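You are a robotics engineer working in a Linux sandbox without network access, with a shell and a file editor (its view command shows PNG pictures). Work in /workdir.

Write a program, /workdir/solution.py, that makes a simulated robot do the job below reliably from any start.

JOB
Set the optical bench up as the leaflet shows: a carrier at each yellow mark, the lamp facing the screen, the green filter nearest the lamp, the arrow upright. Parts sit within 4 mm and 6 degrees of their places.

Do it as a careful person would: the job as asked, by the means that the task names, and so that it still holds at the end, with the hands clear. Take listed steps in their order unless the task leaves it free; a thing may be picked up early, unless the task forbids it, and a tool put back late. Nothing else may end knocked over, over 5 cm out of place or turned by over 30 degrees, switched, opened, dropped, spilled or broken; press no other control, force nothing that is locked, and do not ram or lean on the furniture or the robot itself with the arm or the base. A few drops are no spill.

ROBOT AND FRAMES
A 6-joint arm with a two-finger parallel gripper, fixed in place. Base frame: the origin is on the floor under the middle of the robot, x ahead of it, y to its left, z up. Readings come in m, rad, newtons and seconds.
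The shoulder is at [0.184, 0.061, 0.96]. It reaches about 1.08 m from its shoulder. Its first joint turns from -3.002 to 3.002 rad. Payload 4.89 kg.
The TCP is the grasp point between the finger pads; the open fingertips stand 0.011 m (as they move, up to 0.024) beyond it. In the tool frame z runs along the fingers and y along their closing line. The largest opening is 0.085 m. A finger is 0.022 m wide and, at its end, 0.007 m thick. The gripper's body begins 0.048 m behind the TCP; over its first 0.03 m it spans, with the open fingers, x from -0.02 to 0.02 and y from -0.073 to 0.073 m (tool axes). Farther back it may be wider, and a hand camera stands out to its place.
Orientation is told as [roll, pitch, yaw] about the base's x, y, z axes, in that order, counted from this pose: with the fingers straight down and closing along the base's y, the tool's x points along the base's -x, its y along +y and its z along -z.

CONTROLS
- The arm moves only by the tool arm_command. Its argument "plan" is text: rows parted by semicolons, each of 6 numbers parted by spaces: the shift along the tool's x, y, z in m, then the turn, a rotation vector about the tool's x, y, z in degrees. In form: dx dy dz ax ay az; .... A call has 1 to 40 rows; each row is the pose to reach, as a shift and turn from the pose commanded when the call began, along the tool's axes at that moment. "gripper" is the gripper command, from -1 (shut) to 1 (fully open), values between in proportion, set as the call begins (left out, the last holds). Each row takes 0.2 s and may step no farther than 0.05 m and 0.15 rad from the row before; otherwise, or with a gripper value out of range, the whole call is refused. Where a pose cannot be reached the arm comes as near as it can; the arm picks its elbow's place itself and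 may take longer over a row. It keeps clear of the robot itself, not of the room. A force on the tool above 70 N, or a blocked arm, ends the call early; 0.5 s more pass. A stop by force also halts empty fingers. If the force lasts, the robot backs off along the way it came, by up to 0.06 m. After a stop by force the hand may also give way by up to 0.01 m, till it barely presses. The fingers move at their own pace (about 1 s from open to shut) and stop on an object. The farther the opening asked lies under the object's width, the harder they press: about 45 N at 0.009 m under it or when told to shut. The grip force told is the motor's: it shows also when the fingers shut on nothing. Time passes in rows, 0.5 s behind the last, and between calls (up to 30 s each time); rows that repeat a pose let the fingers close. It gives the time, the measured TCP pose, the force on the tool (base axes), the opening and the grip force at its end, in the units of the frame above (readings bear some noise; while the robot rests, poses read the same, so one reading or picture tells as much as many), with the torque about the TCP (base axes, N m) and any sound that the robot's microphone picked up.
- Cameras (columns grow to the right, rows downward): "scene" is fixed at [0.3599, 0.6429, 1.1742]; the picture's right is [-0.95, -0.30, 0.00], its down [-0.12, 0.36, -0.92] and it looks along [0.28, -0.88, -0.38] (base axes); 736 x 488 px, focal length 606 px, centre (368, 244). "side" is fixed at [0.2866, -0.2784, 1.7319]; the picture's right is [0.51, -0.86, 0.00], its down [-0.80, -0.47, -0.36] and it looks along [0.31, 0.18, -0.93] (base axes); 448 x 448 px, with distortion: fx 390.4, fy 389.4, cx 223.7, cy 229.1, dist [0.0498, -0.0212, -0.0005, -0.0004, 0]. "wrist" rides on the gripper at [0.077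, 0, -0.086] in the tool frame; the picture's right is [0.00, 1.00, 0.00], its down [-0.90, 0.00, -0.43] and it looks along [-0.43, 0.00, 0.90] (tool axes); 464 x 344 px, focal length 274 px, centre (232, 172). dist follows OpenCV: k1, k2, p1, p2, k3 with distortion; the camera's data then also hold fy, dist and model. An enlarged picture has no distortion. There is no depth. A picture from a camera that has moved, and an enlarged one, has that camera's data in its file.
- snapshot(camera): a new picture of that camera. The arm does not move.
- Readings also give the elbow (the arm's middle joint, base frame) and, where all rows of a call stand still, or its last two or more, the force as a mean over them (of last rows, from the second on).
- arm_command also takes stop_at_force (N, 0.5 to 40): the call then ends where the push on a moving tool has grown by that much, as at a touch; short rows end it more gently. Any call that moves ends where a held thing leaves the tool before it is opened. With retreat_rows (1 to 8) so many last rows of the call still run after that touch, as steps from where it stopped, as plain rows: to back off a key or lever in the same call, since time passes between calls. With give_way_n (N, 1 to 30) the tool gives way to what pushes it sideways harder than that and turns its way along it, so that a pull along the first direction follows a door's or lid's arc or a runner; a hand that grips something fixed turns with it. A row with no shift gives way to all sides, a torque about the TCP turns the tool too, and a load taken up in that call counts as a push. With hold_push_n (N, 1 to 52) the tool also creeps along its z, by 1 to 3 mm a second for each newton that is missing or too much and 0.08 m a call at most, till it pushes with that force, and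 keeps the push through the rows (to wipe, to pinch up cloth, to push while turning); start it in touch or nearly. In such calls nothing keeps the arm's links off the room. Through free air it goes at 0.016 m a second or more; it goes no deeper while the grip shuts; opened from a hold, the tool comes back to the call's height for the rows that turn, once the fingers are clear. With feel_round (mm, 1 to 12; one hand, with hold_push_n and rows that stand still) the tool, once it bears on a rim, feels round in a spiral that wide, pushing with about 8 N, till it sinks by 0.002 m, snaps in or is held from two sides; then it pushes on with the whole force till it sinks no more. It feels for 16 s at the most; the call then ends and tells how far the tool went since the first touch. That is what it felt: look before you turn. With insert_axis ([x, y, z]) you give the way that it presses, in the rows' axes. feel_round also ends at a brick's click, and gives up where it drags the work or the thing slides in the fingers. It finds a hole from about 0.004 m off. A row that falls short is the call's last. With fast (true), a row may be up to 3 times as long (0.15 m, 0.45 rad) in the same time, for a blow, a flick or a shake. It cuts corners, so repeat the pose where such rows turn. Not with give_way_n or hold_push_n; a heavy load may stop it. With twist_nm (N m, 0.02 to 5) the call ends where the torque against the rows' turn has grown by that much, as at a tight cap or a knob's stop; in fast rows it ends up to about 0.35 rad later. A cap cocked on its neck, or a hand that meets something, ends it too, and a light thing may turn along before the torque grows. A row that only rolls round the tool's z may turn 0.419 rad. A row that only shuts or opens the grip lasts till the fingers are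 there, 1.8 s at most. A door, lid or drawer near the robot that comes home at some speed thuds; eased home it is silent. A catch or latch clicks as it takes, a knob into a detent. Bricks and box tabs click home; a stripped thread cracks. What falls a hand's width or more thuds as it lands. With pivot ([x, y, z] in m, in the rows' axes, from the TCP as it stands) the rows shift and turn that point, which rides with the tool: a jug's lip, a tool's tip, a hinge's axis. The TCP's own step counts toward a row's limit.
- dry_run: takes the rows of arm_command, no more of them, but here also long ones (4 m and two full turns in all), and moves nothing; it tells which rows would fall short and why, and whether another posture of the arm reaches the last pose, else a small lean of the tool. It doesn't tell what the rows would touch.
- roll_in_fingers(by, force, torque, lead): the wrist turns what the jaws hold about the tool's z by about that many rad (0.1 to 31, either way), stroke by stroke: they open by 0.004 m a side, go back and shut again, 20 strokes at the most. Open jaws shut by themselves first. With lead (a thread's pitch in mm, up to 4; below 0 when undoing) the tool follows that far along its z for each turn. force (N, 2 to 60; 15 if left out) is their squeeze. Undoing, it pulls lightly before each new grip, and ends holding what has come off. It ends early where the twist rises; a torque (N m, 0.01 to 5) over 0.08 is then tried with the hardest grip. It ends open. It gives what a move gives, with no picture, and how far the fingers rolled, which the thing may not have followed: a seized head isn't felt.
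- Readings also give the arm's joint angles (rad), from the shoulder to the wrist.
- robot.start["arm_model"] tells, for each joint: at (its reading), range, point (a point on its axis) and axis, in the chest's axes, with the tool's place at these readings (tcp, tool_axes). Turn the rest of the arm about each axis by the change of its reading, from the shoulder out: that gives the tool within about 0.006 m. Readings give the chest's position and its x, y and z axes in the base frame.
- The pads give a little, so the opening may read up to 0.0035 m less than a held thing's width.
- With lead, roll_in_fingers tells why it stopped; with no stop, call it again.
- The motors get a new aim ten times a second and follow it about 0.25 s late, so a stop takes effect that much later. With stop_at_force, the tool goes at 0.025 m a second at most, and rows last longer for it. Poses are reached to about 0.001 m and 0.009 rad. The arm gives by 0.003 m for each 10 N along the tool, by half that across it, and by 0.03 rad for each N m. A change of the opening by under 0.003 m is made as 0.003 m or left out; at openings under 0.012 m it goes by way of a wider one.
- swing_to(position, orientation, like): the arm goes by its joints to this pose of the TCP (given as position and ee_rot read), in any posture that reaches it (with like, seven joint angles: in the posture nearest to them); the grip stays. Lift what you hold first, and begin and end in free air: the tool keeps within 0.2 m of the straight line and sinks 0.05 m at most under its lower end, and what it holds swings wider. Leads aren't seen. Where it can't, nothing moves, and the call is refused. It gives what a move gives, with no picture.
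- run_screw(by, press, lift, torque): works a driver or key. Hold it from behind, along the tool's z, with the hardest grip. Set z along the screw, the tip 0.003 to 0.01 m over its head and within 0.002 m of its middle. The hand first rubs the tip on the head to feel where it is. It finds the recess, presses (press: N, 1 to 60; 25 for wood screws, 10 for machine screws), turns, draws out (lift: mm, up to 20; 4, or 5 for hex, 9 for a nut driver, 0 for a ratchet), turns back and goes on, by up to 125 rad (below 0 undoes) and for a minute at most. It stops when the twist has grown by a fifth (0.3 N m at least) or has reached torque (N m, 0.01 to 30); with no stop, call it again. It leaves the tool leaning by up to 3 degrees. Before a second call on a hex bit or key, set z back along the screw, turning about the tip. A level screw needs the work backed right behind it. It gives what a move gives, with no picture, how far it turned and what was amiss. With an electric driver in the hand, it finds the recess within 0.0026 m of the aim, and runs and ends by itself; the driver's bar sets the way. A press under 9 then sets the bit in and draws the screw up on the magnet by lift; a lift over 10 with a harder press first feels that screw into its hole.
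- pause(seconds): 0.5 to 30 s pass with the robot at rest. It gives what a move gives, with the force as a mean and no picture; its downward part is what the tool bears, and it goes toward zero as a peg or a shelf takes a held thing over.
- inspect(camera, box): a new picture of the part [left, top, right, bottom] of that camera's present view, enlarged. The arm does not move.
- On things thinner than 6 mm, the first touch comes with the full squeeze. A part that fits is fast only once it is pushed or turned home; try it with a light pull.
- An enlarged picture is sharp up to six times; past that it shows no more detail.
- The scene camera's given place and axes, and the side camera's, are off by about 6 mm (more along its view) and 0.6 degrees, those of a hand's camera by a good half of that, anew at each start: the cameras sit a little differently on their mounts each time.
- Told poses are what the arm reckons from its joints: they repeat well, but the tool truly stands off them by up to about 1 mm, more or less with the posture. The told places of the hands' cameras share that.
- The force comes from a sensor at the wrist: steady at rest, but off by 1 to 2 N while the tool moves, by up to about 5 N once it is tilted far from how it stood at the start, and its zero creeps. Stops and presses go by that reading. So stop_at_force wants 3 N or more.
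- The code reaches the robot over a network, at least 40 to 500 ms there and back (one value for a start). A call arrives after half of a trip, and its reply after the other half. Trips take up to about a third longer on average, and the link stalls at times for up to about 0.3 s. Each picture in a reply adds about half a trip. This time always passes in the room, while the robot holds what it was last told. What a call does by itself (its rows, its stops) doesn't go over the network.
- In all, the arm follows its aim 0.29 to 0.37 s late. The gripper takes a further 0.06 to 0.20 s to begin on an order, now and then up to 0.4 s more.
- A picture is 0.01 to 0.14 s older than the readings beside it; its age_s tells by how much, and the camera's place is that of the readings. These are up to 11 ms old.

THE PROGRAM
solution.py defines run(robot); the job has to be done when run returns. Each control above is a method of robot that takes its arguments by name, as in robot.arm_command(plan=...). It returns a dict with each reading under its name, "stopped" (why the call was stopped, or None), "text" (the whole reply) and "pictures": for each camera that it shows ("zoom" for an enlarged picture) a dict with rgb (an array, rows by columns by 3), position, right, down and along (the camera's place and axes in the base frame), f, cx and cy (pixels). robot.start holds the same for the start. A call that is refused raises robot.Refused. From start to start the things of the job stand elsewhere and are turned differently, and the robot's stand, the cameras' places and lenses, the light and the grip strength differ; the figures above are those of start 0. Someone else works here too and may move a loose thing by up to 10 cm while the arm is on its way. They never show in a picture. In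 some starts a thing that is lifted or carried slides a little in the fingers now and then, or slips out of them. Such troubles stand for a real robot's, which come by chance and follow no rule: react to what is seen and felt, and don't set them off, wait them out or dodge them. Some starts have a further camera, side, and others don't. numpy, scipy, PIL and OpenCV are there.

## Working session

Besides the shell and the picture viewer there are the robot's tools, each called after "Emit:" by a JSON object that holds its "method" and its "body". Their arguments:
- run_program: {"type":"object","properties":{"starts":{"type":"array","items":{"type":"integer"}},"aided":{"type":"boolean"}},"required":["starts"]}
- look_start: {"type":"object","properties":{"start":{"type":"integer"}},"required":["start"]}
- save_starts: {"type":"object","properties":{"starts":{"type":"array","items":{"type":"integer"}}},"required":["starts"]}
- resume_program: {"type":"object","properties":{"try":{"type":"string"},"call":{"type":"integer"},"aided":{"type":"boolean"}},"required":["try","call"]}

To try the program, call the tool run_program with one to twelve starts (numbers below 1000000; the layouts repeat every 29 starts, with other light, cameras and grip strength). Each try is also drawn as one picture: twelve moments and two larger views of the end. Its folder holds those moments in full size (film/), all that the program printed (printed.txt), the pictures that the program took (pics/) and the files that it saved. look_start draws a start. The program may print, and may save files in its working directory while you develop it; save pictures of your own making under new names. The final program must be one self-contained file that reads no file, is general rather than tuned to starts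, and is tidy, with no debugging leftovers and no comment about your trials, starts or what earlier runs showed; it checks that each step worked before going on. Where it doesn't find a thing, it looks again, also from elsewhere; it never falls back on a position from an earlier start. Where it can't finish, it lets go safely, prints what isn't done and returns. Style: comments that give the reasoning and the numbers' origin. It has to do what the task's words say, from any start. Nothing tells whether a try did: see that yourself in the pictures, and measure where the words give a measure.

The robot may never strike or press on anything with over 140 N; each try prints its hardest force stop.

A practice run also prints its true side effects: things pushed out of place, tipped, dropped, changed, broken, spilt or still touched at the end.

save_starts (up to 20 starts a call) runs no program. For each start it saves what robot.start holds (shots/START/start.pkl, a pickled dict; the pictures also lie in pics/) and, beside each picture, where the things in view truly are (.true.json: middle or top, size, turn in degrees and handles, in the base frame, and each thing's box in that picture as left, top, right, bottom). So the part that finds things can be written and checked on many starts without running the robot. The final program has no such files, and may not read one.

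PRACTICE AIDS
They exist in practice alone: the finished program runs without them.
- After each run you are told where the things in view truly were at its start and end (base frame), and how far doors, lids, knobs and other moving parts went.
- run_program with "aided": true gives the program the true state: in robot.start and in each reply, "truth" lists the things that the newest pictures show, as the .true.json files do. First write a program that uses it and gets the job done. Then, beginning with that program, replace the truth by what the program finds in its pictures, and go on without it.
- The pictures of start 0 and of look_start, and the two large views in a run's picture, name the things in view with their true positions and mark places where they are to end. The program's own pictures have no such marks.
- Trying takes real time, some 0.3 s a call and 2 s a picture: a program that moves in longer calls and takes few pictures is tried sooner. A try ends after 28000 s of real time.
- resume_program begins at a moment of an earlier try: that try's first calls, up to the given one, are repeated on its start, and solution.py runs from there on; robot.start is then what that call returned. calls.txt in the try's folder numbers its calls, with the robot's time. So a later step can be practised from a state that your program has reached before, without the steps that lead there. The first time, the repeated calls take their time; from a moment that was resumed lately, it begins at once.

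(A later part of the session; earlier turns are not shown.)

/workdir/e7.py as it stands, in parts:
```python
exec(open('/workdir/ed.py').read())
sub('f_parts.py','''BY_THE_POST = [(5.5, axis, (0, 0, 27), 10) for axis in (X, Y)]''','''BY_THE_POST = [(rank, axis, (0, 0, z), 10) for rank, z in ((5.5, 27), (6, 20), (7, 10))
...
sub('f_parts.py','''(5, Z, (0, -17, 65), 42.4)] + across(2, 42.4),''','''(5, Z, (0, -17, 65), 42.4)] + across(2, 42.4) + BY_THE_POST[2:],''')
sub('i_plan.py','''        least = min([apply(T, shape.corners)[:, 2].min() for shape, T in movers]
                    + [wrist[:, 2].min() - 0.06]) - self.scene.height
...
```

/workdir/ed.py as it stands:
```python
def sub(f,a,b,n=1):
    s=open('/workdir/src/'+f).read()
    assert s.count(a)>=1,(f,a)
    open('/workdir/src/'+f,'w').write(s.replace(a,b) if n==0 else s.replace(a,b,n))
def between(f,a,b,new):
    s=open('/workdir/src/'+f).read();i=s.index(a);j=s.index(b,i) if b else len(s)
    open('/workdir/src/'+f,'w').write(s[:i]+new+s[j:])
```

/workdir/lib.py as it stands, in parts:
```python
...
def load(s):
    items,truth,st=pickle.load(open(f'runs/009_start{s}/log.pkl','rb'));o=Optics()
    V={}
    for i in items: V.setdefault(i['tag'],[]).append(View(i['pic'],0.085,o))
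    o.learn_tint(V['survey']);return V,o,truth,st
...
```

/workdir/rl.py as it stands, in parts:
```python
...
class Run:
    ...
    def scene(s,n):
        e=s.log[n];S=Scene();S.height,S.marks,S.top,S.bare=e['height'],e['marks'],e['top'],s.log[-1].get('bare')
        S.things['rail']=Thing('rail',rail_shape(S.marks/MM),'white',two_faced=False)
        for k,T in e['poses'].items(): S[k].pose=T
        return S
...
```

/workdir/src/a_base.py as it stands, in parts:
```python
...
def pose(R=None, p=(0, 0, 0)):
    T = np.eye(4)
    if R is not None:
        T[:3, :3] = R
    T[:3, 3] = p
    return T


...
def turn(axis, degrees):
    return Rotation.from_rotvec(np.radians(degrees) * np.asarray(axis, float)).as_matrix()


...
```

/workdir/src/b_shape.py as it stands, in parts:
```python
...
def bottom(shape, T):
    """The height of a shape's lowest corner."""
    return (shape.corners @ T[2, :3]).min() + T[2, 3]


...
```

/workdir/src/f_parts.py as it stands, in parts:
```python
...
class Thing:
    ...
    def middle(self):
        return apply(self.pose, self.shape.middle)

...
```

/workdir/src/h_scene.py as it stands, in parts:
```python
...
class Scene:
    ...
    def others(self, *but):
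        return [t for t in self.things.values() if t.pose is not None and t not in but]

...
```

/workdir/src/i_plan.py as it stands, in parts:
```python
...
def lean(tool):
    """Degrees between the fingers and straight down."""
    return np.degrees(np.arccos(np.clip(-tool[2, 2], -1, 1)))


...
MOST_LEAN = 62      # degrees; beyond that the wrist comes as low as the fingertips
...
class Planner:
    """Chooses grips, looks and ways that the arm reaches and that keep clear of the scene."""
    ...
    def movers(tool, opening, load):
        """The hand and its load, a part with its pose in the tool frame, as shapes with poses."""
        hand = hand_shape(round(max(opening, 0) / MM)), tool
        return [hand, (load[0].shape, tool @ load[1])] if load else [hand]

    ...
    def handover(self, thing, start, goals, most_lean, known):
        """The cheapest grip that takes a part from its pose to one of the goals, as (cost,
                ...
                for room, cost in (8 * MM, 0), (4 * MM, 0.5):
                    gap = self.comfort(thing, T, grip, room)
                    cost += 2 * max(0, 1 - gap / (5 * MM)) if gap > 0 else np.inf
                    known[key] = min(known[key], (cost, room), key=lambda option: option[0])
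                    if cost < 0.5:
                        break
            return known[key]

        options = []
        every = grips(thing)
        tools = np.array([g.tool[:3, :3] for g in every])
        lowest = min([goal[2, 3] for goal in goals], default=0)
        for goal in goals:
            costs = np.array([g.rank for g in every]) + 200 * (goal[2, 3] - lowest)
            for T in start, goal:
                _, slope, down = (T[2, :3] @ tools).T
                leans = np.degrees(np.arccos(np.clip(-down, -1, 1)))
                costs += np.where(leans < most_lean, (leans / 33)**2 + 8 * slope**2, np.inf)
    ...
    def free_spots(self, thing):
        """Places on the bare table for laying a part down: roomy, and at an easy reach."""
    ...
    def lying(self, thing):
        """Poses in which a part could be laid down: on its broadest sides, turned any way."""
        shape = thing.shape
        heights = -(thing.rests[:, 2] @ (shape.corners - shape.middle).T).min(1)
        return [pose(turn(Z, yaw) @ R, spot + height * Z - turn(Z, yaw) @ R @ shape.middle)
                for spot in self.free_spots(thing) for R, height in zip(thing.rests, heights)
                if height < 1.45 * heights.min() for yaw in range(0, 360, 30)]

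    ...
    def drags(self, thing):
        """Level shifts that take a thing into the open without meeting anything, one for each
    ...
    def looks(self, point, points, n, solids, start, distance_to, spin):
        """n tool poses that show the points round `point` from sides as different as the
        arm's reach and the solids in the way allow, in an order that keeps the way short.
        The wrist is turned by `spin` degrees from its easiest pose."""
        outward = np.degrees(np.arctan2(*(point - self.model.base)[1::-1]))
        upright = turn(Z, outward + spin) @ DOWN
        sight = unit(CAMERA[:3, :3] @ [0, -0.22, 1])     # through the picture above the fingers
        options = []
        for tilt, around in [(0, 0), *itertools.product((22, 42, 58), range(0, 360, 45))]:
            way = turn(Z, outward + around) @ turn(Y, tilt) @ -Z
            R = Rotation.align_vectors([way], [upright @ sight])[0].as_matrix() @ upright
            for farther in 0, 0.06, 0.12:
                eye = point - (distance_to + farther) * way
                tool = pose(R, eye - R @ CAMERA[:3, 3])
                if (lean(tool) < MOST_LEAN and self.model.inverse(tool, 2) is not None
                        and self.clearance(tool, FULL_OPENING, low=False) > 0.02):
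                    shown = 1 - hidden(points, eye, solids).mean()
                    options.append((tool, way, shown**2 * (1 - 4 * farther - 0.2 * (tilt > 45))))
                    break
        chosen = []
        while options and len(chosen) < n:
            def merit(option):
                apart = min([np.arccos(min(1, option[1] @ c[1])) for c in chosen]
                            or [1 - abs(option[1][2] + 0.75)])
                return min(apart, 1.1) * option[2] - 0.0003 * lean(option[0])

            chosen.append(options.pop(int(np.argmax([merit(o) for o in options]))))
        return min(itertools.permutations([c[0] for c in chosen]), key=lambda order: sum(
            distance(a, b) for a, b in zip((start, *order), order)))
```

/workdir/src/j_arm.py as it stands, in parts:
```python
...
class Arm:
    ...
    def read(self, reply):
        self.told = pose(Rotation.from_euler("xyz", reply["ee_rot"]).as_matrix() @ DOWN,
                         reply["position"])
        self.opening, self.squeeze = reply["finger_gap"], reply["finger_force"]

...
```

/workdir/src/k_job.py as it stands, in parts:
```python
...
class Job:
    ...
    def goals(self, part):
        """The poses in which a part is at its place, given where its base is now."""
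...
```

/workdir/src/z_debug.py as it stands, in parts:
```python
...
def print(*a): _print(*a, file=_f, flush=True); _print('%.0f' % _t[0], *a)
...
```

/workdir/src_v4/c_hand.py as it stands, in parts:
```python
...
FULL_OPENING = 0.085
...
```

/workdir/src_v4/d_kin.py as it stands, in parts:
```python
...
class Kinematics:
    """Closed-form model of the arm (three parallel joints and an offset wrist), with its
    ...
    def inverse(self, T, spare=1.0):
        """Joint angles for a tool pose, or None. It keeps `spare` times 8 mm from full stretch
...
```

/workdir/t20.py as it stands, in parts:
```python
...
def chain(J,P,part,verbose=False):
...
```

```bash
cd /workdir; cat src/j_arm.py src/z_debug.py rl.py t20.py t24.py t26.py st.sh
```

```text
# ---------------------------------------------------------------- driving the arm

class Trouble(Exception):
    """A step did not go as it should; the job looks again and tries anew."""


class NoWay(Trouble):
    """No free way leads to a pose; the arm has not moved."""


class Arm:
    """The robot's controls in terms of poses. All poses are in the frame in which the hand
    camera's place is told; the tool's readings differ from that by a small fixed shift."""

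    def __init__(self, robot):
        self.robot, self.model, self.optics = robot, Kinematics(robot.start), Optics()
        self.lens = robot.start["pictures"]["wrist"]
        self.shifts = []
        self.read(robot.start)
        self.view(self.lens)
        self.aim = self.pose        # where the last command puts the tool, on average

    def read(self, reply):
        self.told = pose(Rotation.from_euler("xyz", reply["ee_rot"]).as_matrix() @ DOWN,
                         reply["position"])
        self.opening, self.squeeze = reply["finger_gap"], reply["finger_force"]

    @property
    def pose(self):
        return shifted(self.told, np.mean(self.shifts, 0))

    def view(self, picture):
        view = View(picture, self.opening, self.optics)
        self.shifts.append(view.tool[:3, 3] - self.told[:3, 3])
        return view

    def picture(self, points=None):
        """A picture of the hand camera, enlarged to the given points."""
        size = np.array(self.lens["rgb"].shape[1::-1])
        low, high = np.zeros(2), size
        if points is not None:
            local = apply(inv(self.pose @ CAMERA), points)
            pixels = local[:, :2] / np.maximum(local[:, 2:], 0.02) * self.lens["f"] + size / 2
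            pixels = np.clip(pixels, 0, size)
            span = size * np.clip(np.max((np.ptp(pixels, axis=0) + 24) / size), 0.2, 1)
            low = np.clip((pixels.min(0) + pixels.max(0) - span) / 2, 0, size - span)
            high = low + span
        box = [int(v) for v in (*low, *high)]
        return self.view(self.robot.inspect(camera="wrist", box=box)["pictures"]["zoom"])

    def follow(self, path, opening=None, touch=None, push=None):
        """Move through the poses; the jaws set off for `opening` at once. With `touch`, stop
        at so many newtons; with `push`, keep up so many along the fingers. Returns whether the
        arm got to the end."""
        options = {name: newtons for name, newtons
                   in [("stop_at_force", touch), ("hold_push_n", push)] if newtons}
        if opening is not None:
            options["gripper"] = float(np.clip(2 * opening / FULL_OPENING - 1, -1, 1))
        for first in range(0, len(path), 40):
            poses = path[first:first + 40]
            rows = [untwist(inv(self.aim) @ T) for T in poses]
            plan = "; ".join(" ".join(f"{v:.5f}" for v in (*row[:3], *np.degrees(row[3:])))
                             for row in rows)
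            try:
                reply = self.robot.arm_command(plan=plan, **options)
            except self.robot.Refused as refusal:
                raise Trouble(f"a move was refused: {refusal}") from refusal
            self.read(reply)
            if reply["stopped"] or distance(self.pose, poses[-1]) > 0.005:
                self.aim = self.pose
                return False
            # Each joint stops a little off its aim by chance; only what lasts is taken out.
            self.aim = poses[-1] @ twist(0.3 * untwist(inv(poses[-1]) @ self.pose))
        return True

    def slide_to(self, goal, step, touch=None):
        """Move straight to a pose, `step` metres a row."""
        return self.follow(line(self.pose, goal, step, 2), touch=touch)

    def settle(self, goal, within):
        """Bring the tool to within a sideways distance of a pose next to it. The joints do not
        follow steps under about 1 mm, so each try starts from a few millimetres off."""
        for _ in range(5):
            if np.hypot(*(self.pose - goal)[:2, 3]) > within or distance(self.pose, goal) > 3 * within:
                self.follow([shifted(goal, np.array([1.5, 1.5, 2.5]) * MM)] * 2 + [goal] * 2)

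    def jaws(self, opening):
        self.follow([self.aim], opening)


# DEBUG LAYER
DROPS = []
RESUME = False
import pickle, time, traceback, os
np.set_printoptions(precision=2, suppress=True, linewidth=200)
_log = []; _J = [None]; _n = [0]; _t = [0]; _c0 = time.process_time()
_f = open('log.txt', 'w'); _print = print
def _p(*a): _print('%6.1f|%4.0f' % (_t[0], time.process_time() - _c0), *a, file=_f, flush=True)
def print(*a): _print(*a, file=_f, flush=True); _print('%.0f' % _t[0], *a)
def _fmt(T): return '%s %s' % ((T[:3, 3] * 1000).round(1), np.degrees(rotvec(T[:3, :3])).round(1))
def _wrap(cls, name, after=None, before=None):
    f = getattr(cls, name)
    def g(self, *a, **k):
        if before: before(self, *a, **k)
        r = f(self, *a, **k)
        if after: after(self, r, *a, **k)
        return r
    setattr(cls, name, g)
def _read(s, r, reply):
    _t[0] = reply['t']; s.last = reply
    if reply.get('stopped') or 'out of reach' in reply['text']:
        _p('   STOP', (reply['stopped'] or '').replace('the force on the tool changed by as much as was asked; the commanded pose now lies on the row\'s line, as far along as the tool got', 'F'), reply['contact_force'], [l for l in reply['text'].split('\n') if 'reach' in l or 'sound' in l or 'heard' in l])
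    else:
        x = [l for l in reply['text'].split('\n') if 'sound' in l or 'heard' in l]
        if x: _p('   SOUND', x)
_wrap(Arm, 'read', _read)
def _view(s, v, pic):
    v.n = _n[0]; _n[0] += 1
    sc = _J[0].scene if _J[0] else None
    if _n[0] > (900 if DROPS else 520): raise SystemError('too many pictures')
    _log.append(dict(n=v.n, t=_t[0], pic={k: (x if k != 'rgb' else cv2.imencode('.png', x)[1]) for k, x in pic.items()}, opening=s.opening, mount=s.optics.mount.copy(), tint=s.optics.tint,
                     poses={n: t.pose for n, t in sc.things.items()} if sc else {}, height=sc and sc.height, marks=sc and sc.marks, top=sc and sc.top, bare=None, fits=[]))
_wrap(Arm, 'view', _view)
_refine = refine; _quiet = [0]
def refine(shape, T, views, solids, play, *a, **k):
    U, q = _refine(shape, T, views, solids, play, *a, **k)
    if not _quiet[0] and _J[0] and views:
        name = min((t for t in _J[0].scene.things.values() if t.shape is shape), key=lambda t: 9 if t.pose is None else distance(t.pose, U)).name
        _log[views[-1].n]['fits'].append((name, U, q))
        _p('   fit', name, 'v%d' % views[-1].n, 'q %.2f' % q, 'd', ((apply(U, shape.middle) - apply(T, shape.middle)) * 1000).round(1), np.degrees(rotvec(U[:3, :3] @ T[:3, :3].T)).round(1))
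    return U, q
def _q(n):
    def f(*a, **k): _quiet[0] += n
    return f
def _found(s, r, thing, views, around=None, but_not=(), reach=0):
    _quiet[0] -= 1
    _p('  find', thing.name, 'v%d' % views[-1].n, '%.2f' % r[1], None if r[0] is None else (apply(r[0], thing.shape.middle).round(4).tolist(), round(float(np.degrees(np.arccos(min(1, r[0][2, 2])))))))
_wrap(Scene, 'find', _found, _q(1))
_conf = Scene.confirms
def _confirms(s, thing, views):
    _quiet[0] += 1; r = _conf(s, thing, views); _quiet[0] -= 1
    if not r: _p('  gone', thing.name)
    return r
Scene.confirms = _confirms
def _mv(s, r, thing, goals):
    if r is None: _p('  NO PLAN'); return
    c, g, r0, goal, r1 = r
    _p('  plan %.1f' % c, 'rank %.1f w %.0f' % (g.rank, g.width * 1000), 'lean %.0f %.0f' % (lean(thing.pose @ g.tool), lean(goal @ g.tool)), 'room', r0, r1, 'direct +%.0f' % (1000 * (goal[2, 3] - goals[0][2, 3])) if any(goal is T for T in goals) else 'VIA ' + _fmt(goal))
_wrap(Planner, 'next_move', _mv)
_wrap(Planner, 'drag', lambda s, r, t: _p('  DRAG', r and (_fmt(r[0]), (r[1] * 1000).round(0))))
_wrap(Job, 'fit', before=lambda s, p: _p('==', p.name))
_wrap(Arm, 'jaws', lambda s, r, o: _p('   jaws %.1f -> %.1f %.0fN' % (o * 1000, s.opening * 1000, s.squeeze), s.last['contact_force']))
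_wrap(Arm, 'settle', lambda s, r, g, *a: _p('   settle', _fmt(inv(g) @ s.pose)))
def _inj(s, r, part, grip, e, v):
    _quiet[0] -= 1; _log[v.n]['fits'].append((part.name, r[0], r[1]))
    _p('   held v%d q %.2f' % (v.n, r[1]), _fmt(inv(v.tool) @ r[0] @ grip.tool @ pose(p=(0, 0, 0))), 'SLID %.1f %.1f' % (np.linalg.norm(apply(r[0], grip.point) - apply(e, grip.point)) * 1000, angle(r[0], e)) if r[2] else '')
_wrap(Scene, 'in_jaws', _inj, _q(1))
def _ins(s, r, seat, base=None, spare=0): _p('   in, short %.1f' % ((inv(seat()) @ s.arm.pose @ s.held)[2, 3] * 1000), s.arm.last['contact_force'])
_wrap(Job, 'insert', _ins)
def _mis(s, r, part):
    T = min(s.goals(part), key=lambda T: angle(T, part.pose))
    if r < 3: _p('  mis %.2f' % r, _fmt(inv(T) @ part.pose))
_wrap(Job, 'misplacement', _mis)
_wrap(Job, 'get_bearings', lambda s, r: _p('mount', (untwist(s.arm.optics.mount) * 1000).round(1), 'marks', s.scene.marks * 1000, 'h %.4f' % s.scene.height))
_travel = Job.travel; _drops = set(); _rng = [None]
def _trav(s, goal, opening=None):
    if s.part and s.part.name in _drops:
        _drops.remove(s.part.name)
        path = s.planner.route(s.arm.pose, goal, s.arm.opening, (s.part, s.held))
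        if path:
            k = int(_rng[0].integers(len(path)))
            if k: s.arm.follow(path[:k])
            _p('DROP', s.part.name, k, len(path), _fmt(s.arm.pose @ s.held))
            s.arm.follow(path[k:k + 3], min(0.085, s.grip.width + 0.012)); s.arm.follow([s.arm.aim] * 3); s.doubts = True
            raise Trouble('the arm was stopped on its way')
    return _travel(s, goal, opening)
Job.travel = _trav
def _resume(robot):
    import json
    d, n, code = json.load(open('/workdir/resume.json'))
    log = pickle.load(open('/workdir/runs/%s/log.pkl' % d, 'rb')); e = log[n]
    class Proxy: pass
    p = Proxy(); pic = dict(log[0]['pic']); pic['rgb'] = cv2.imdecode(pic['rgb'], 1)
    p.start = dict(log[-1]['start'], pictures={'wrist': pic})
    j = Job(p); _J[0] = j; j.arm.robot = robot; S = j.scene
    j.arm.read(robot.pause(seconds=0.5)); j.arm.aim = j.arm.pose
    j.arm.optics.mount, j.arm.optics.tint = e['mount'], e['tint']
    S.height, S.marks, S.top, S.bare = e['height'], e['marks'], e['top'], log[-1]['bare']
    S.things['rail'] = Thing('rail', rail_shape(S.marks / MM), 'white', two_faced=False)
    for k, T in e['poses'].items(): S[k].pose = T
    return j, code, p.start
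def run(robot):
    if RESUME: j, code, start = _resume(robot)
    else:
        _rng[0] = r = np.random.default_rng(int(robot.start['pictures']['wrist']['rgb'].sum()))
        for group, n in DROPS: _drops.update(r.choice(group, n, replace=False))
        j = Job(robot); _J[0] = j; code = 'j.run()'; start = robot.start
    try: exec(code, dict(globals(), j=j, S=j.scene, arm=j.arm, robot=robot))
    except Exception: print(traceback.format_exc()[-900:])
    _log[-1].update(end={n: t.pose for n, t in j.scene.things.items()}, bare=j.scene.bare, start={k: v for k, v in start.items() if k != 'pictures'})
    pickle.dump(_log, open('log.pkl', 'wb'))
    import resource
    _p('END'); _print('END', _n[0], 'pics', int(time.process_time() - _c0), 'cpu', resource.getrusage(0).ru_maxrss // 1000, 'MB')
from lib import *
class Run:
    def __init__(s,d):
        d=glob.glob(f'runs/{d}*')[0] if not d.startswith('runs') else d
        s.log=pickle.load(open(d+'/log.pkl','rb'));s.kit=kit()
    def view(s,n):
        e=s.log[n];o=Optics();o.mount=e['mount'] if n>21 else s.log[22]['mount'];o.tint=s.log[-1]['tint']
        p=dict(e['pic']);p['rgb']=cv2.imdecode(p['rgb'],1);return View(p,e['opening'],o)
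    def scene(s,n):
        e=s.log[n];S=Scene();S.height,S.marks,S.top,S.bare=e['height'],e['marks'],e['top'],s.log[-1].get('bare')
        S.things['rail']=Thing('rail',rail_shape(S.marks/MM),'white',two_faced=False)
        for k,T in e['poses'].items(): S[k].pose=T
        return S
    def show(s,n,fits=True):
        v=s.view(n);it=[(s.kit[k].shape,T) for k,T,q in s.log[n]['fits'] if k in s.kit] if fits else []
        im=draw(v,it);cv2.putText(im,str(n),(5,20),0,0.6,(255,0,255),2);return im
def mont(ims,cols=2,w=690,f='/tmp/a.png'):
    ims=[cv2.resize(i,(w,int(w*344/464)),interpolation=cv2.INTER_AREA) for i in ims]
    while len(ims)%cols: ims.append(ims[0]*0)
    cv2.imwrite(f,np.vstack([np.hstack(ims[i:i+cols]) for i in range(0,len(ims),cols)])[...,::-1])
if __name__=='__main__':
    R=Run(sys.argv[1]);ns=[a for a in sys.argv[2:]]
    cols=2 if len(ns)<=4 else 3
    mont([R.show(int(n.strip('r')),not n.endswith('r')) for n in ns],cols,690 if cols==2 else 464)
# planner-level simulation with random drops
exec(open('rl.py').read().split("if __name__")[0])
def first_scene(R):
    for n in range(24,60):
        e=R.log[n]
        if e['marks'] is not None and sum(T is not None for T in e['poses'].values())>=17 and e['poses']['leaflet'] is not None: return R.scene(n)
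def chain(J,P,part,verbose=False):
    out=[]
    for k in range(6):
        home=J.goals(part);goals=[shifted(T,s*Z) for s in SPARE[part.foot] for T in home]
        t=time.time();m=P.next_move(part,goals);t=time.time()-t
        if m is None:
            t=time.time();dr=P.drag(part)
            if dr is None: out.append('NOPLAN %.0fs'%(time.time()-t));return False,out
            out.append('drag %.0f lean %.0f %.0fs'%(1000*np.linalg.norm(dr[1]),lean(dr[0]),time.time()-t));part.pose=shifted(part.pose,dr[1])
            if P.route(P.raised(pose(DOWN,[0.5,0,1.0]),1.0),backed(dr[0],RUN_UP),0) is None: out.append('NOROUTE0')
            continue
        c,g,r0,goal,r1=m;direct=any(goal is T for T in goals)
        s='%.1f/r%.1f/w%.0f/l%.0f,%.0f/%s/%.0fs'%(c,g.rank,g.width*1000,lean(part.pose@g.tool),lean(goal@g.tool),'+%.0f'%(1000*(goal[2,3]-home[0][2,3])) if direct else 'via',t)
        look=P.looks(part.middle,apply(part.pose,part.shape.skin)[::20],3,J.scene.solids(part),np.eye(4),0.23,0)
        if len(look)<2: s+='FEWLOOKS'
        hov=backed(part.pose@g.tool,RUN_UP)
        if look and P.route(look[-1],hov,g.opened(r0)) is None: s+='NOROUTE1'
        held=inv(g.tool);up=shifted(part.pose@g.tool,RUN_UP*Z) if upright(part.pose) else P.escape(part.pose@g.tool,g.width,(part,held))[-1]
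        over=(shifted(goal,(DEPTH[part.foot]+0.016-(goal[2,3]-home[0][2,3]))*Z) if direct else shifted(goal,0.025*Z))@g.tool
        if P.route(up,over,g.width,(part,held)) is None: s+='NOROUTE2'
        out.append(s)
        if direct: return 'NO' not in ''.join(out),out
        part.pose=goal
    return False,out
rng=np.random.default_rng(int(sys.argv[1]))
for d in sys.argv[3:]:
    R=Run('runs/'+d);S=first_scene(R);K=Kinematics(R.log[-1]['start']);P=Planner(K,S);J=Job.__new__(Job);J.scene=S
    print('####',d,flush=True)
    for name in STEPS:
        part=S[name];T0=part.pose
        if T0 is None: print(name,'unknown');part.pose=J.goals(part)[0];continue
        ok,out=chain(J,P,part);print('%-13s'%name,'ok ' if ok else 'BAD',out,flush=True)
        G=J.goals(part)[0]
        for i in range(int(sys.argv[2]) if name not in('carrier 1','carrier 2','carrier 4') else 0):
            for _ in range(2000):
                Rr=turn(Z,rng.random()*360)@part.rests[rng.integers(len(part.rests))]
                if part.foot=='plate' and abs(Rr[2,1])<.9: continue
                p=T0[:3,3]+(G[:3,3]-T0[:3,3])*rng.random()+rng.normal(size=3)*0.05
                T=pose(Rr,p);T[2,3]+=S.height-apply(T,part.shape.corners)[:,2].min()
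                if S.off_table(apply(T,part.shape.corners)).max()<0 and all(min(separation(part.shape,U,t.shape,t.pose),separation(t.shape,t.pose,part.shape,U))>0.001 for t in S.others(part) for U in (T,shifted(T,0.01*Z),shifted(T,0.02*Z))): break
            part.pose=T;near=min(separation(part.shape,T,t.shape,t.pose) for t in S.others(part))
            ok,out=chain(J,P,part);print('   drop up',Rr[2].round(1),'near %.0f r %.2f'%(near*1000,np.linalg.norm((T[:3,3]-K.base)[:2])),'ok ' if ok else 'BAD',out,flush=True)
        part.pose=G
exec(open('rl.py').read().split("if __name__")[0])
R=Run('018_start369');S=R.scene(388);t=S['filter'];V=[R.view(n) for n in (386,387,388)];print(t.pose)
W=R.scene(389)['filter'].pose
for T in [t.pose,W]+[T for T in S.seats(t) if distance(T,t.pose)<0.05]:
    T,q=refine(t.shape,T,V,S.solids(t),SEATED,blurs=(2,1.3,.8,.5));sk=[Sketch(v,t.middle,[]) for v in V]
    print('%.2f'%q,likeness(t.shape,T[None,:3,:3],apply(T,t.shape.middle)[None],sk,1),S.plausibility(t,T,V),apply(T,t.shape.middle),T[2,2],S.is_vacant(t,T),1 - np.mean([hidden(apply(T,t.shape.probes), v.camera[:3, 3], S.solids(t)) for v in V]))
print(S.find(t,V,t.middle))
R=Run('018_start374');n=[e['n'] for e in R.log if e['t']<762.7][-1];S=R.scene(n);K=Kinematics(R.log[-1]['start']);P=Planner(K,S);J=Job.__new__(Job);J.scene=S;t=S['lamp']
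print(t.pose,t.rests[:,2]);goals=J.goals(t);known={};left=P.lying(t);print(len(left),P.free_spots(t))
print('direct',P.handover(t,t.pose,goals,MOST_LEAN,known))
for lev in range(3):
    onward=[(P.handover(t,T,goals,MOST_LEAN-3,known),T) for T in left];left=[T for s,T in onward if not s];onward=[(s,T) for s,T in onward if s]
    print(lev,len(onward))
    for s,T in onward[:14]:
        f=P.handover(t,t.pose,[T],MOST_LEAN,known);print('   %.1f w%.0f'%(s[0],1000*s[1].width),T[:3,3],T[2,:3].round(2),'%.0f'%angle(T,t.pose),f and round(f[0],1))
    goals=[T for _,T in onward]
exec(open('rl.py').read().split("if __name__")[0])
def why(P,tool,opening,but):
    q=P.model.inverse(tool,SLACK)
    if q is None: return 'reach'
    (h,T),=P.movers(tool,opening,None);wrist=P.model.forward(q)[1][1:]
    o=[(apply(T,h.corners)[:,2].min()-P.scene.height+.002,'table')]
    for t in P.scene.others(but): o+=[(separation(h,T,t.shape,t.pose),t.name),(t.shape.gap(apply(inv(t.pose),wrist)).min()-0.06,'wrist-'+t.name)]
    g,n=min(o);return n if g<1.5*MM else 'reach1' if P.model.inverse(tool) is None else None
d,n,name=sys.argv[1],int(sys.argv[2]),sys.argv[3]
R=Run(d);S=R.scene(n);K=Kinematics(R.log[-1]['start']);P=Planner(K,S);t=S[name];print(t.pose,apply(t.pose,t.shape.corners)[:,2].min()-S.height,[(o.name,round(1000*separation(t.shape,t.pose,o.shape,o.pose),1)) for o in S.others(t) if separation(t.shape,t.pose,o.shape,o.pose)<0.02])
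C=collections.Counter();free=[]
for g in grips(t):
    tool=t.pose@g.tool
    if lean(tool)>62 or abs(tool[2,1])>.9: continue
    w=why(P,tool,g.width,t) or why(P,tool,g.opened(.004),t) or why(P,backed(tool,.05),g.opened(.004),t)
    if w is None:
        w='ok' if P.escape(tool,g.width,(t,inv(g.tool))) else 'noescape'
        if w=='ok': w='ok' if P.comfort(t,t.pose,g,.004)>0 else 'comfort'
        if w=='ok': free.append(g)
    C[round(g.width*1000),w]+=1
print(sorted(C.items()));print([(g.rank,round(g.width*1000),round(lean(t.pose@g.tool))) for g in free][:20]);print(P.free_spots(t))
J=Job.__new__(Job);J.scene=S
t0=time.time();dr=P.drag(t);print('drag',dr and (lean(dr[0]),dr[1]),time.time()-t0)
exec(open('t20.py').read().split("rng=np.random")[0].split("def first_scene")[1].split("return R.scene(n)")[1]);print(chain(J,P,t))
#!/bin/bash
# summary of troubles in a run
for d in runs/$1_start*; do echo "#### $d $(tail -1 $d/log.txt)"; grep -nE "DROP|SLID [0-9.]+ |^[a-zA-Z]|STOP [^s]|STOP stopped in row [0-9]+: [^F]|SOUND|gone|NO PLAN" $d/log.txt | awk '{ if (match($0,/SLID [0-9.]+ [0-9.]+/)) { split(substr($0,RSTART,RLENGTH),a," "); if (a[2]<2 && a[3]<2.5) next } print substr($0,1,210) }' | head -${2:-25}; done
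```

```bash
cd /workdir; cp -r src src_v5; cat > x1.py <<'EOF'
exec(open('/workdir/ed.py').read())
sub('i_plan.py','''        options = []
        for tilt, around in [(0, 0), *itertools.product((22, 42, 58), range(0, 360, 45))]:''','''        # What has not been found yet may stand anywhere, and be 0.1 m tall.
        floor = self.scene.height + 0.125 * any(t.pose is None for t in self.scene.things.values())
        options = []
        for tilt, around in [(0, 0), *itertools.product((22, 42, 58), range(0, 360, 45))]:''')
sub('i_plan.py','''                if (lean(tool) < MOST_LEAN and self.model.inverse(tool, 2) is not None
''','''                if (lean(tool) < MOST_LEAN and self.model.inverse(tool, 2) is not None
                        and bottom(*self.movers(tool, FULL_OPENING, None)[0]) > floor
''')
EOF
python3 x1.py; cat lib.py | head -40; export OMP_NUM_THREADS=1; cat > t27.py <<'EOF'
exec(open('rl.py').read().split("if __name__")[0])
R=Run('018_start374');n=[e['n'] for e in R.log if e['t']<762.7][-1];S=R.scene(n);K=Kinematics(R.log[-1]['start']);P=Planner(K,S);J=Job.__new__(Job);J.scene=S;t=S['lamp']
print(n,t.pose);
for r,h in zip(t.rests, -(t.rests[:, 2] @ (t.shape.corners - t.shape.middle).T).min(1)): print(r[2].round(2),round(h*1000,1))
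print(J.goals(t), K.base, P.free_spots(t))
for o in S.others(): print(o.name,o.middle.round(3))
for k in ('lens','double frame','wide frame','single frame','carrier 1','screen'):
    t=S[k];print(k)
    for r,h in zip(t.rests, -(t.rests[:, 2] @ (t.shape.corners - t.shape.middle).T).min(1)): print('   ',r[2].round(2),round(h*1000,1))
EOF
python3 t27.py; grep -n "lamp" runs/018_start374/log.txt | grep -v "fit lamp\|find" | head; grep -n "plan\|DROP" runs/018_start374/log.txt | sed -n 5,24p
```

```text
import pickle,time,sys,glob
from dv import *
for f in sorted(glob.glob('src/[a-w]_*.py')): exec(compile(open(f).read(),f,'exec'))
np.set_printoptions(precision=4,suppress=True,linewidth=170)
REC=[30,2,33,6,41,15,46,23,55,27,48,0]
def load(s):
    items,truth,st=pickle.load(open(f'runs/009_start{s}/log.pkl','rb'));o=Optics()
    V={}
    for i in items: V.setdefault(i['tag'],[]).append(View(i['pic'],0.085,o))
    o.learn_tint(V['survey']);return V,o,truth,st
def draw(view,items,sc=1):
    im=view.rgb.astype(np.uint8).copy()
    if sc!=1: im=cv2.resize(im,None,fx=sc,fy=sc,interpolation=cv2.INTER_CUBIC)
    for k,(sh,T) in enumerate(items):
        oth=[(s.pieces,U) for j,(s,U) in enumerate(items) if j!=k]
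        P,px,n,dp,rim=view.edges(sh,T,oth)
        for p,r in zip((px+0.5)*sc-0.5,rim): cv2.circle(im,(int(p[0]*16),int(p[1]*16)),9,(0,255,0) if r==1 else (0,255,255),-1,cv2.LINE_AA,4)
    return im
PAL=dict(bare=(0,255,255),table=(190,180,150),yellow=(255,230,0),blue=(0,60,255),red=(255,0,0),green=(0,200,0),wood=(160,90,20),white=(255,255,255),dark=(0,0,0))
def classes(v):
    im=np.full(v.rgb.shape,(120,0,140),np.uint8)
    for c,m in v.masks.items(): im[m>0]=PAL[c]
    im[v.uncovered()==0]=(70,70,70);return im
142 [[-0.2636 -0.0729  0.9619  0.7672]
 [ 0.0477 -0.9969 -0.0625  0.3141]
 [ 0.9635  0.0294  0.2662  0.7449]
 [ 0.      0.      0.      1.    ]]
[0.97 0.03 0.26] 16.2
[0. 1. 0.] 31.0
[-0. -1.  0.] 31.0
[-0.96  0.03  0.27] 16.0
[array([[ 0.9998, -0.0205,  0.    ,  0.7813],
       [ 0.0205,  0.9998,  0.    , -0.4847],
       [ 0.    ,  0.    ,  1.    ,  0.7848],
       [ 0.    ,  0.    ,  0.    ,  1.    ]])] [0.0599 0.0002 0.96  ] [[0.69   0.29   0.7407]
 [0.81   0.31   0.7407]]
leaflet [ 1.024 -0.216  0.873]
rack [ 0.893 -0.418  0.749]
long holder [0.885 0.065 0.752]
short holder [0.617 0.057 0.753]
arrow [ 0.899 -0.284  0.771]
screen [ 0.894 -0.378  0.774]
filter [ 0.888 -0.553  0.772]
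aperture [ 0.89  -0.473  0.771]
single frame [0.885 0.157 0.784]
lens [ 0.886 -0.025  0.792]
double frame [0.749 0.136 0.754]
lamp [0.809 0.31  0.757]
wide frame [0.619 0.113 0.784]
carrier 1 [ 0.781 -0.485  0.785]
carrier 2 [ 0.779 -0.402  0.785]
carrier 3 [ 0.778 -0.324  0.785]
carrier 4 [ 0.777 -0.255  0.784]
carrier 5 [ 0.773 -0.105  0.784]
rail [ 0.781 -0.285  0.758]
lens
    [0.93 0.   0.38] 21.0
    [0. 1. 0.] 6.0
    [-0. -1.  0.] 6.0
    [-0.93  0.    0.38] 21.0
double frame
    [1. 0. 0.] 29.4
    [0.79 0.   0.61] 26.2
    [0. 1. 0.] 13.8
    [-0.  0. -1.] 39.0
    [-0. -1.  0.] 13.8
    [-0.79  0.    0.61] 26.2
    [-1.  0.  0.] 29.4
wide frame
    [1. 0. 0.] 44.3
    [0.64 0.   0.77] 31.9
    [0. 1. 0.] 5.9
    [-0.  0. -1.] 39.0
    [-0. -1.  0.] 5.9
    [-0.64  0.    0.77] 31.9
    [-1.  0.  0.] 44.3
single frame
    [1. 0. 0.] 29.4
    [0.79 0.   0.61] 26.2
    [0. 1. 0.] 5.9
    [-0.  0. -1.] 39.0
    [-0. -1.  0.] 5.9
    [-0.79  0.    0.61] 26.2
    [-1.  0.  0.] 29.4
carrier 1
    [ 0.96  0.   -0.28] 16.6
    [ 0.    0.93 -0.35] 17.9
    [0. 0. 1.] 21.9
    [-0.  0. -1.] 21.9
    [-0.   -0.93 -0.35] 17.9
    [-0.96  0.   -0.28] 16.6
screen
    [0. 1. 0.] 1.5
    [-0. -1.  0.] 1.5
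134: 602.1| 272 == lamp
660:3642.8|1615 == lamp
902:Not done: the lamp is not at its place.
97: 506.1| 263   plan 0.7 rank 0.6 w 22 lean 0 0 room 0.008 0.008 direct +0
117: 558.0| 268   plan 0.7 rank 0.6 w 22 lean 0 0 room 0.008 0.008 direct +0
141: 626.3| 282   plan 0.1 rank 0.0 w 62 lean 6 6 room 0.008 0.008 VIA [767.1 314.6 772.6] [133.6  -3.6 114.1]
157: 698.1| 294   plan 0.0 rank 0.0 w 62 lean 2 2 room 0.008 0.008 VIA [767.8 314.  746.7] [107.9  -2.1 138.2]
173: 762.6| 302   plan 0.0 rank 0.0 w 62 lean 2 2 room 0.008 0.008 VIA [768.1 313.7 745.2] [106.5  -1.8 139.7]
189: 826.5| 310   plan 0.0 rank 0.0 w 62 lean 2 2 room 0.008 0.008 VIA [768.1 313.6 745. ] [106.3  -1.6 139.9]
205: 890.4| 318   plan 0.0 rank 0.0 w 62 lean 2 2 room 0.008 0.008 VIA [768.1 313.5 745. ] [106.3  -1.4 139.9]
221: 954.0| 326   plan 0.0 rank 0.0 w 62 lean 2 2 room 0.008 0.008 VIA [768.1 313.5 745.1] [106.4  -1.3 140. ]
237:1017.1| 333   plan 0.0 rank 0.0 w 62 lean 2 2 room 0.008 0.008 VIA [768.1 313.4 745. ] [106.4  -1.4 140.1]
253:1080.7| 341   plan 0.0 rank 0.0 w 62 lean 2 2 room 0.008 0.008 VIA [768.1 313.3 744.9] [106.3  -1.2 140.2]
269:1145.1| 350   plan 0.0 rank 0.0 w 62 lean 2 2 room 0.008 0.008 VIA [768.1 313.3 745. ] [106.4  -1.1 140.2]
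285:1209.5| 358   plan 0.0 rank 0.0 w 62 lean 2 2 room 0.008 0.008 VIA [768.1 313.1 744.9] [106.5  -1.  140.5]
302:1274.0| 390   plan 0.6 rank 0.6 w 59 lean 0 0 room 0.008 0.008 VIA [631.1 250.  754.6] [-69.3  69.3 -69.3]
309:1328.5| 391 DROP double frame 6 9 [657.4 225.8 812.7] [-68.5  70.9 -70.9]
319:1423.8| 409   plan 5.6 rank 1.8 w 59 lean 45 45 room 0.008 0.008 direct +0
343:1506.4| 419   plan 0.0 rank 0.0 w 59 lean 0 0 room 0.008 0.008 direct +0
367:1579.8| 431   plan 1.0 rank 0.0 w 56 lean 22 23 room 0.008 0.008 direct +0
374:1603.1| 432 DROP lens 1 20 [886.  -25.3 821.5] [ 0.2 -0.  90.2]
413:1865.0| 585   plan 1.5 rank 1.5 w 8 lean 0 0 room 0.008 0.008 direct +0
438:1939.5| 594   plan 3.8 rank 0.6 w 50 lean 28 30 room 0.008 0.008 direct +8
```

```bash
cd /workdir; sed -n 1,40p runs/018_start374/log.txt | cut -c1-170 | grep -i "lamp\|mount"; sed -n 134,160p runs/018_start374/log.txt | cut -c1-200; cat lay.py | head -30; ls shots | head -40
```

```text
  93.5|  88   find lamp v14 0.44 ([0.9502, 0.0685, 0.7644], 99)
  93.5| 131 mount [-0.4  2.1  5.5  7.5  3.5 -0.5] marks [-200.   -120.    -40.     29.75  180.  ] h 0.7407
 602.1| 272 == lamp
 613.6| 273   find lamp v119 0.63 ([0.9501, 0.0688, 0.7651], 99)
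 613.6| 273    fit lamp v119 q 0.83 d [0. 0. 0.] [ 0.1  0.  -0. ]
 613.6| 273 == carrier 1
 626.3| 274   find carrier 1 v122 0.67 ([0.781, -0.4846, 0.7849], 0)
 626.3| 274    fit carrier 1 v122 q 0.86 d [-0. -0.  0.] [-0.  0.  0.]
 626.3| 274   mis 0.34 [0.4 0.1 1.3] [-0.   0.  -0.2]
 626.3| 282   plan 0.1 rank 0.0 w 62 lean 6 6 room 0.008 0.008 VIA [767.1 314.6 772.6] [133.6  -3.6 114.1]
 636.6| 282    jaws 78.0 -> 78.3 0N [0.0, -0.4, 0.9]
 644.1| 282    fit lamp v123 q 0.86 d [ 0.2 -0.1 -0.1] [-0.   0.1  0.1]
 647.5| 282    fit lamp v124 q 0.84 d [-0.1  0.   0.2] [-0.1 -0.1  0. ]
 647.5| 282    settle [-0.7 -0.3 -0.4] [-0.2 -0.   0.3]
 649.4| 282    jaws 53.0 -> 61.9 21N [-0.5, -0.4, 1.0]
 657.2| 284    held v125 q 0.83 [ 0.4 -0.4  0.6] [-0.4 -0.2  0.1] 
 663.9| 285    held v126 q 0.84 [ 0.3 -0.4  0.6] [-0.3 -0.2  0.1] 
 669.8| 285    STOP stopped in row 16: F [0.1, -0.8, 1.1] []
 671.3| 285    jaws 78.0 -> 78.3 0N [-0.1, -0.9, 0.9]
 681.0| 290   find lamp v129 0.54 ([0.8097, 0.31, 0.7563], 76)
 681.0| 290    fit lamp v129 q 0.73 d [-0.   0.   0.1] [-0.   0.3 -0.1]
 681.0| 290 == carrier 1
 698.1| 290   find carrier 1 v132 0.69 ([0.7813, -0.4847, 0.7847], 0)
 698.1| 290    fit carrier 1 v132 q 0.86 d [ 0. -0. -0.] [ 0.  0. -0.]
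 698.1| 290   mis 0.26 [ 0.2 -0.2  1. ] [-0.2  0.  -0.1]
 698.1| 294   plan 0.0 rank 0.0 w 62 lean 2 2 room 0.008 0.008 VIA [767.8 314.  746.7] [107.9  -2.1 138.2]
 703.6| 294    jaws 78.0 -> 78.3 0N [0.0, -0.4, 0.6]
 714.5| 294    fit lamp v133 q 0.84 d [ 0.2 -0.2 -0.1] [-0.  0. -0.]
 717.8| 294    fit lamp v134 q 0.76 d [ 0.  -0.2  0.1] [-0.   0.   0.1]
import json,pickle,sys
for s in range(29):
    th={}
    for c in ['scene','side','wrist']:
        try: d=json.load(open(f'shots/{s}/pics/000_{c}.true.json'))
        except: continue
        for t in d['things']: th[(t['name'],tuple(t['centre']))]=t
    p=pickle.load(open(f'shots/{s}/start.pkl','rb'))
    print('==',s,p['position'],p['ee_rot'],list(p['pictures']),p['pictures']['scene']['position'],p['pictures']['scene']['f'],p['pictures']['wrist']['f'],p['pictures']['wrist']['rgb'].shape, p['chest position'])
    if len(sys.argv)>1:
      for t in th.values():
        if sys.argv[1]=='all' or sys.argv[1] in t['name']:
          print('   ',t['name'],t['centre'],t['size'],t['yaw'],t['tilt'],t['foot_top_z'],t.get('handles',''))
0
1
10
11
12
13
14
15
16
17
18
19
2
20
21
22
23
24
25
26
27
28
3
4
5
6
7
8
9
```

```bash
cd /workdir; python3 lay.py lamp | grep -v "^==" | awk '{print NR": "$0}' | cut -c1-140 | head -70 | awk 'NR%2==1' | head -40; python3 - <<'EOF'
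import json
for c in ['scene','side','wrist']:
    try: d=json.load(open(f'/workdir/shots/26/pics/000_{c}.true.json'))
    except: continue
    for t in d['things']: print(c,t['name'],t['centre'],t['size'],t['yaw'],t['tilt'])
    break
EOF
```

```text
1:     bench lamp [0.879, -0.007, 0.756] [0.045, 0.062, 0.088] 12.0 74 [0.722, 0.791] 
3:     bench lamp [0.779, 0.034, 0.756] [0.045, 0.062, 0.088] 98.0 74 [0.722, 0.791] 
5:     bench lamp [0.871, -0.106, 0.756] [0.045, 0.062, 0.088] 36.0 74 [0.722, 0.791] 
7:     bench lamp [0.864, 0.2, 0.789] [0.045, 0.062, 0.088] -94.0 3 [0.743, 0.834] 
9:     bench lamp [0.768, 0.061, 0.765] [0.045, 0.062, 0.088] -163.0 99 [0.735, 0.795] 
11:     bench lamp [0.833, 0.074, 0.756] [0.045, 0.062, 0.088] -93.0 74 [0.722, 0.791] 
13:     bench lamp [0.96, 0.15, 0.756] [0.045, 0.062, 0.088] -1.0 74 [0.722, 0.791] 
15:     bench lamp [0.891, -0.027, 0.756] [0.045, 0.062, 0.088] -177.0 74 [0.722, 0.791] 
17:     bench lamp [0.863, -0.023, 0.765] [0.045, 0.062, 0.088] -153.0 99 [0.735, 0.795] 
19:     bench lamp [0.829, 0.127, 0.756] [0.045, 0.062, 0.088] 7.0 74 [0.722, 0.791] 
21:     bench lamp [0.91, -0.135, 0.765] [0.045, 0.062, 0.088] -137.0 99 [0.735, 0.795] 
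23:     bench lamp [0.943, -0.031, 0.756] [0.045, 0.062, 0.088] 163.0 74 [0.722, 0.791] 
25:     bench lamp [0.853, 0.109, 0.756] [0.045, 0.062, 0.088] -123.0 74 [0.722, 0.791] 
27:     bench lamp [0.951, 0.071, 0.765] [0.045, 0.062, 0.088] -174.0 99 [0.735, 0.795] 
29:     bench lamp [0.814, 0.014, 0.756] [0.045, 0.062, 0.088] 74.0 74 [0.722, 0.791] 
scene bench rail [0.782, -0.282, 0.757] [0.51, 0.1, 0.034] 91.0 0
scene rail carrier [0.657, -0.185, 0.762] [0.036, 0.04, 0.044] -156.0 0
scene rail carrier [0.632, -0.307, 0.762] [0.036, 0.04, 0.044] 20.0 0
scene rail carrier [0.675, -0.369, 0.762] [0.036, 0.04, 0.044] -87.0 0
scene rail carrier [0.614, -0.427, 0.762] [0.036, 0.04, 0.044] -90.0 0
scene rail carrier [0.657, -0.494, 0.762] [0.036, 0.04, 0.044] -148.0 0
scene single frame [0.886, 0.16, 0.784] [0.059, 0.012, 0.078] -90.0 0
scene bench lamp [0.951, 0.071, 0.765] [0.045, 0.062, 0.088] -174.0 99
scene mounted lens [0.886, -0.022, 0.791] [0.056, 0.012, 0.093] -90.0 0
scene wide frame [0.619, 0.116, 0.784] [0.089, 0.012, 0.078] -92.0 0
scene double frame [0.75, 0.139, 0.754] [0.059, 0.028, 0.078] 82.0 90
scene arrow target [0.9, -0.281, 0.771] [0.05, 0.003, 0.056] -93.0 2
scene picture screen [0.895, -0.376, 0.773] [0.08, 0.003, 0.06] -93.0 2
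scene aperture plate [0.891, -0.471, 0.771] [0.05, 0.003, 0.056] -93.0 2
scene colour filter [0.888, -0.551, 0.771] [0.05, 0.003, 0.056] -93.0 2
scene post holder [0.618, 0.06, 0.752] [0.18, 0.056, 0.024] -92.0 0
```

```bash
cd /workdir; cat > x1.py <<'EOF'
exec(open('/workdir/ed.py').read())
between('i_plan.py','    def lying(self, thing):','    def drags(self, thing):','''    def laid(self, thing, R, spots, step):
        """Poses in which a part, tilted as in R, touches the table at the spots, with a turn
        of `step` degrees from each to the next."""
        shape = thing.shape
        height = -((shape.corners - shape.middle) @ R[2]).min()
        return [pose(turn(Z, yaw) @ R, spot + height * Z - turn(Z, yaw) @ R @ shape.middle)
                for spot in spots for yaw in range(0, 360, step)]

    def first_of_several(self, thing, goals, stops, least, known):
        """The first handover of the shortest chain to the goals by way of some of the `stops`,
        if its dearest handover costs under `least`. Or None."""
        best = None
        for _ in range(3):
            # A part never lies quite as planned, so later handovers keep some lean in hand.
            onward = [(self.handover(thing, T, goals, MOST_LEAN - 3, known), T) for T in stops]
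            stops = [T for second, T in onward if not second]
            onward = sorted(((second[0], T) for second, T in onward if second), key=lambda o: o[0])
            for then, T in onward:
                first = then < least and self.handover(thing, thing.pose, [T], MOST_LEAN, known)
                if first and max(first[0], then) + 0.2 * first[0] < least:
                    best, least = first, max(first[0], then) + 0.2 * first[0]
            if best or least < np.inf:
                break
            goals = [T for _, T in onward]
        return best

    def next_move(self, thing, goals):
        """The next handover towards the goals: straight there if the hand need not lean far
        for that; else by way of the bare table, where the part is laid on a broad side or,
        failing that, stood on a narrower one; else just out into the open, tilted as it is."""
        known, shape, spots = {}, thing.shape, self.free_spots(thing)
        direct = self.handover(thing, thing.pose, goals, MOST_LEAN, known)
        if direct and direct[0] < 8:
            return direct
        heights = -(thing.rests[:, 2] @ (shape.corners - shape.middle).T).min(1)
        for tallest in 1.45 * heights.min(), 2.2 * heights.min():
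            stops = [T for R in thing.rests[heights < tallest] for T in self.laid(thing, R, spots, 30)]
            least = direct[0] - 2 if direct else np.inf
            best = self.first_of_several(thing, goals, stops, least, known) or direct
            if best:
                return best
        if any(np.linalg.norm((spots - thing.middle)[:, :2], axis=1) < 0.05):
            return None
        stops = self.laid(thing, thing.pose[:3, :3], spots, 45)
        return self.handover(thing, thing.pose, stops, MOST_LEAN, known)

''')
EOF
python3 x1.py; export OMP_NUM_THREADS=1; cat > t27.py <<'EOF'
exec(open('t20.py').read().split("rng=np.random")[0])
for n in 119,142:
    R=Run('018_start374');S=R.scene(n);K=Kinematics(R.log[-1]['start']);P=Planner(K,S);J=Job.__new__(Job);J.scene=S;t=S['lamp']
    print(chain(J,P,t))
EOF
python3 t27.py
```

```text
(True, ['0.9/r0.0/w62/l7,30/via/18s', '10.6/r6.2/w42/l39,52/via/7s', '5.8/r2.0/w42/l45,45/+0/0s'])
(True, ['10.6/r6.2/w42/l38,52/via/12s', '5.8/r2.0/w42/l45,45/+0/0s'])
```

```bash
cd /workdir; for s in 368 369 372 374; do echo "## $s"; grep -nE "find carrier" runs/018_start$s/log.txt | awk '{ if ($NF+0 > 100) print }' | cut -c1-140 | head -12; done; grep -n "DROP carrier" runs/018_start*/log.txt | cut -c1-160; cat t23.py; cat t17.py
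```

```text
## 368
101: 357.2| 181   find carrier 4 v79 0.45 ([0.6191, -0.2096, 0.7566], 105)
102: 357.2| 192   find carrier 4 v79 0.45 ([0.6191, -0.2096, 0.7566], 105)
103: 397.1| 193   find carrier 4 v82 0.71 ([0.6194, -0.2091, 0.7563], 106)
115: 463.3| 220   find carrier 4 v89 0.72 ([0.6507, 0.2499, 0.7565], 106)
## 369
## 372
## 374
58: 275.6| 163   find carrier 2 v57 0.34 ([0.7799, -0.4019, 0.7606], 178)
59: 307.4| 167   find carrier 2 v60 0.39 ([0.7794, -0.4021, 0.7611], 180)
64: 344.0| 208   find carrier 2 v63 0.39 ([0.7794, -0.4022, 0.7611], 180)
runs/018_start368/log.txt:94: 301.0| 145 DROP carrier 4 14 17 [ 746.2 -243.5  814.4] [-0.1 -0.3 94.7]
runs/018_start369/log.txt:94: 309.8| 134 DROP carrier 4 2 18 [ 600.1 -350.8  816.4] [-0.4  0.2 96.5]
runs/018_start372/log.txt:115: 355.7| 131 DROP carrier 5 11 13 [637.5 120.2 816.4] [-0.1  0.1 91.1]
runs/018_start374/log.txt:54: 207.7| 139 DROP carrier 2 11 12 [ 779.  -404.5  814.9] [ 0.2  0.  91.3]
# search for fallen parts near the drop point
exec(open('rl.py').read().split("if __name__")[0])
import re
def cases():
    for d in sorted(glob.glob('runs/014_start*'))+sorted(glob.glob('runs/0[2-9]*_start*'))+sorted(glob.glob('runs/01[6-9]_start*')):
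        L=open(d+'/log.txt').read().split('\n')
        for i,l in enumerate(L):
            m=re.search(r'DROP (.*?) \d+ \d+ \[(.*?)\]',l)
            if not m: continue
            name=m[1];p=np.array(m[2].split(),float)/1000
            f=[re.search(r'find %s v(\d+) ([\d.]+) \(\[(.*?)\]'%name,x) for x in L[i:i+14]];f=[x for x in f if x]
            if not f: continue
            n=int(f[0][1]);true=KNOWN.get((d[5:],name))
            if true is None and len(f)>1 and float(f[1][2])>0.3: true=eval(f[1][3])
            yield d,name,p,n,np.array(true) if true is not None else None
KNOWN={('014_start324','aperture'):[0.848,-0.310,0.7435],('014_start327','wide frame'):[0.58,-0.107,0.7745],('014_start327','filter'):[0.603,0.020,0.8795],('014_start331','lens'):[0.7755,-0.129,0.7925],('014_start331','aperture'):[0.8225,-0.285,0.7515]}
if __name__=='__main__':
  last=None
  for k,(d,name,p,n,true) in enumerate(cases()):
    if k%int(sys.argv[2])!=int(sys.argv[1]) or (len(sys.argv)>3 and (d[5:],name) not in KNOWN): continue
    if d!=last: R=Run(d);last=d
    S=R.scene(n);t=S[name];t.pose=None;V=[R.view(k) for k in range(n-16,n+1)];p=np.r_[p[:2],S.height+0.03];out=[]
    for rep in range(3 if len(sys.argv)>3 else 1):
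        t0=time.time();T,sc=S.find(t,V,p,reach=0.15)
        out.append('%.2f err %s %.0fs'%(sc,None if T is None or true is None else int(1000*np.linalg.norm(apply(T,t.shape.middle)-true)),time.time()-t0))
    print(d[5:],'%-13s'%name,'fell',None if true is None else int(1000*np.linalg.norm((true-p)[:2])),out,[(len(c),int(1000*np.linalg.norm(c.mean(0)-true))) for c in S.patches(t,V,p,0.15)] if true is not None else '',flush=True)
exec(open('rl.py').read().split("if __name__")[0])
for d in sys.argv[1:]:
    R=Run('runs/012_start'+d);S0=R.scene(22);o=Optics();o.tint=R.log[-1]['tint'];o.mount=R.log[22]['mount'].copy()
    vs=[R.view(n) for n in range(1,15)]
    for v in vs: v.optics=o
    S=Scene();S.things['rail']=S0['rail'];S.marks=S0.marks;S.find_table(vs,S0.height)
    for t in S.things.values():
        if t.pose is None:
            t0=time.time();T,s=S.find(t,vs);t.pose=T
            print(d,t.name,'%.2f'%s,t.middle,'tilt %.0f yaw %.1f'%(np.degrees(np.arccos(min(1,T[2,2]))),np.degrees(np.arctan2(T[1,0],T[0,0]))),'pl %.2f'%S.plausibility(t,T,vs),'%.1fs'%(time.time()-t0),flush=True)
```

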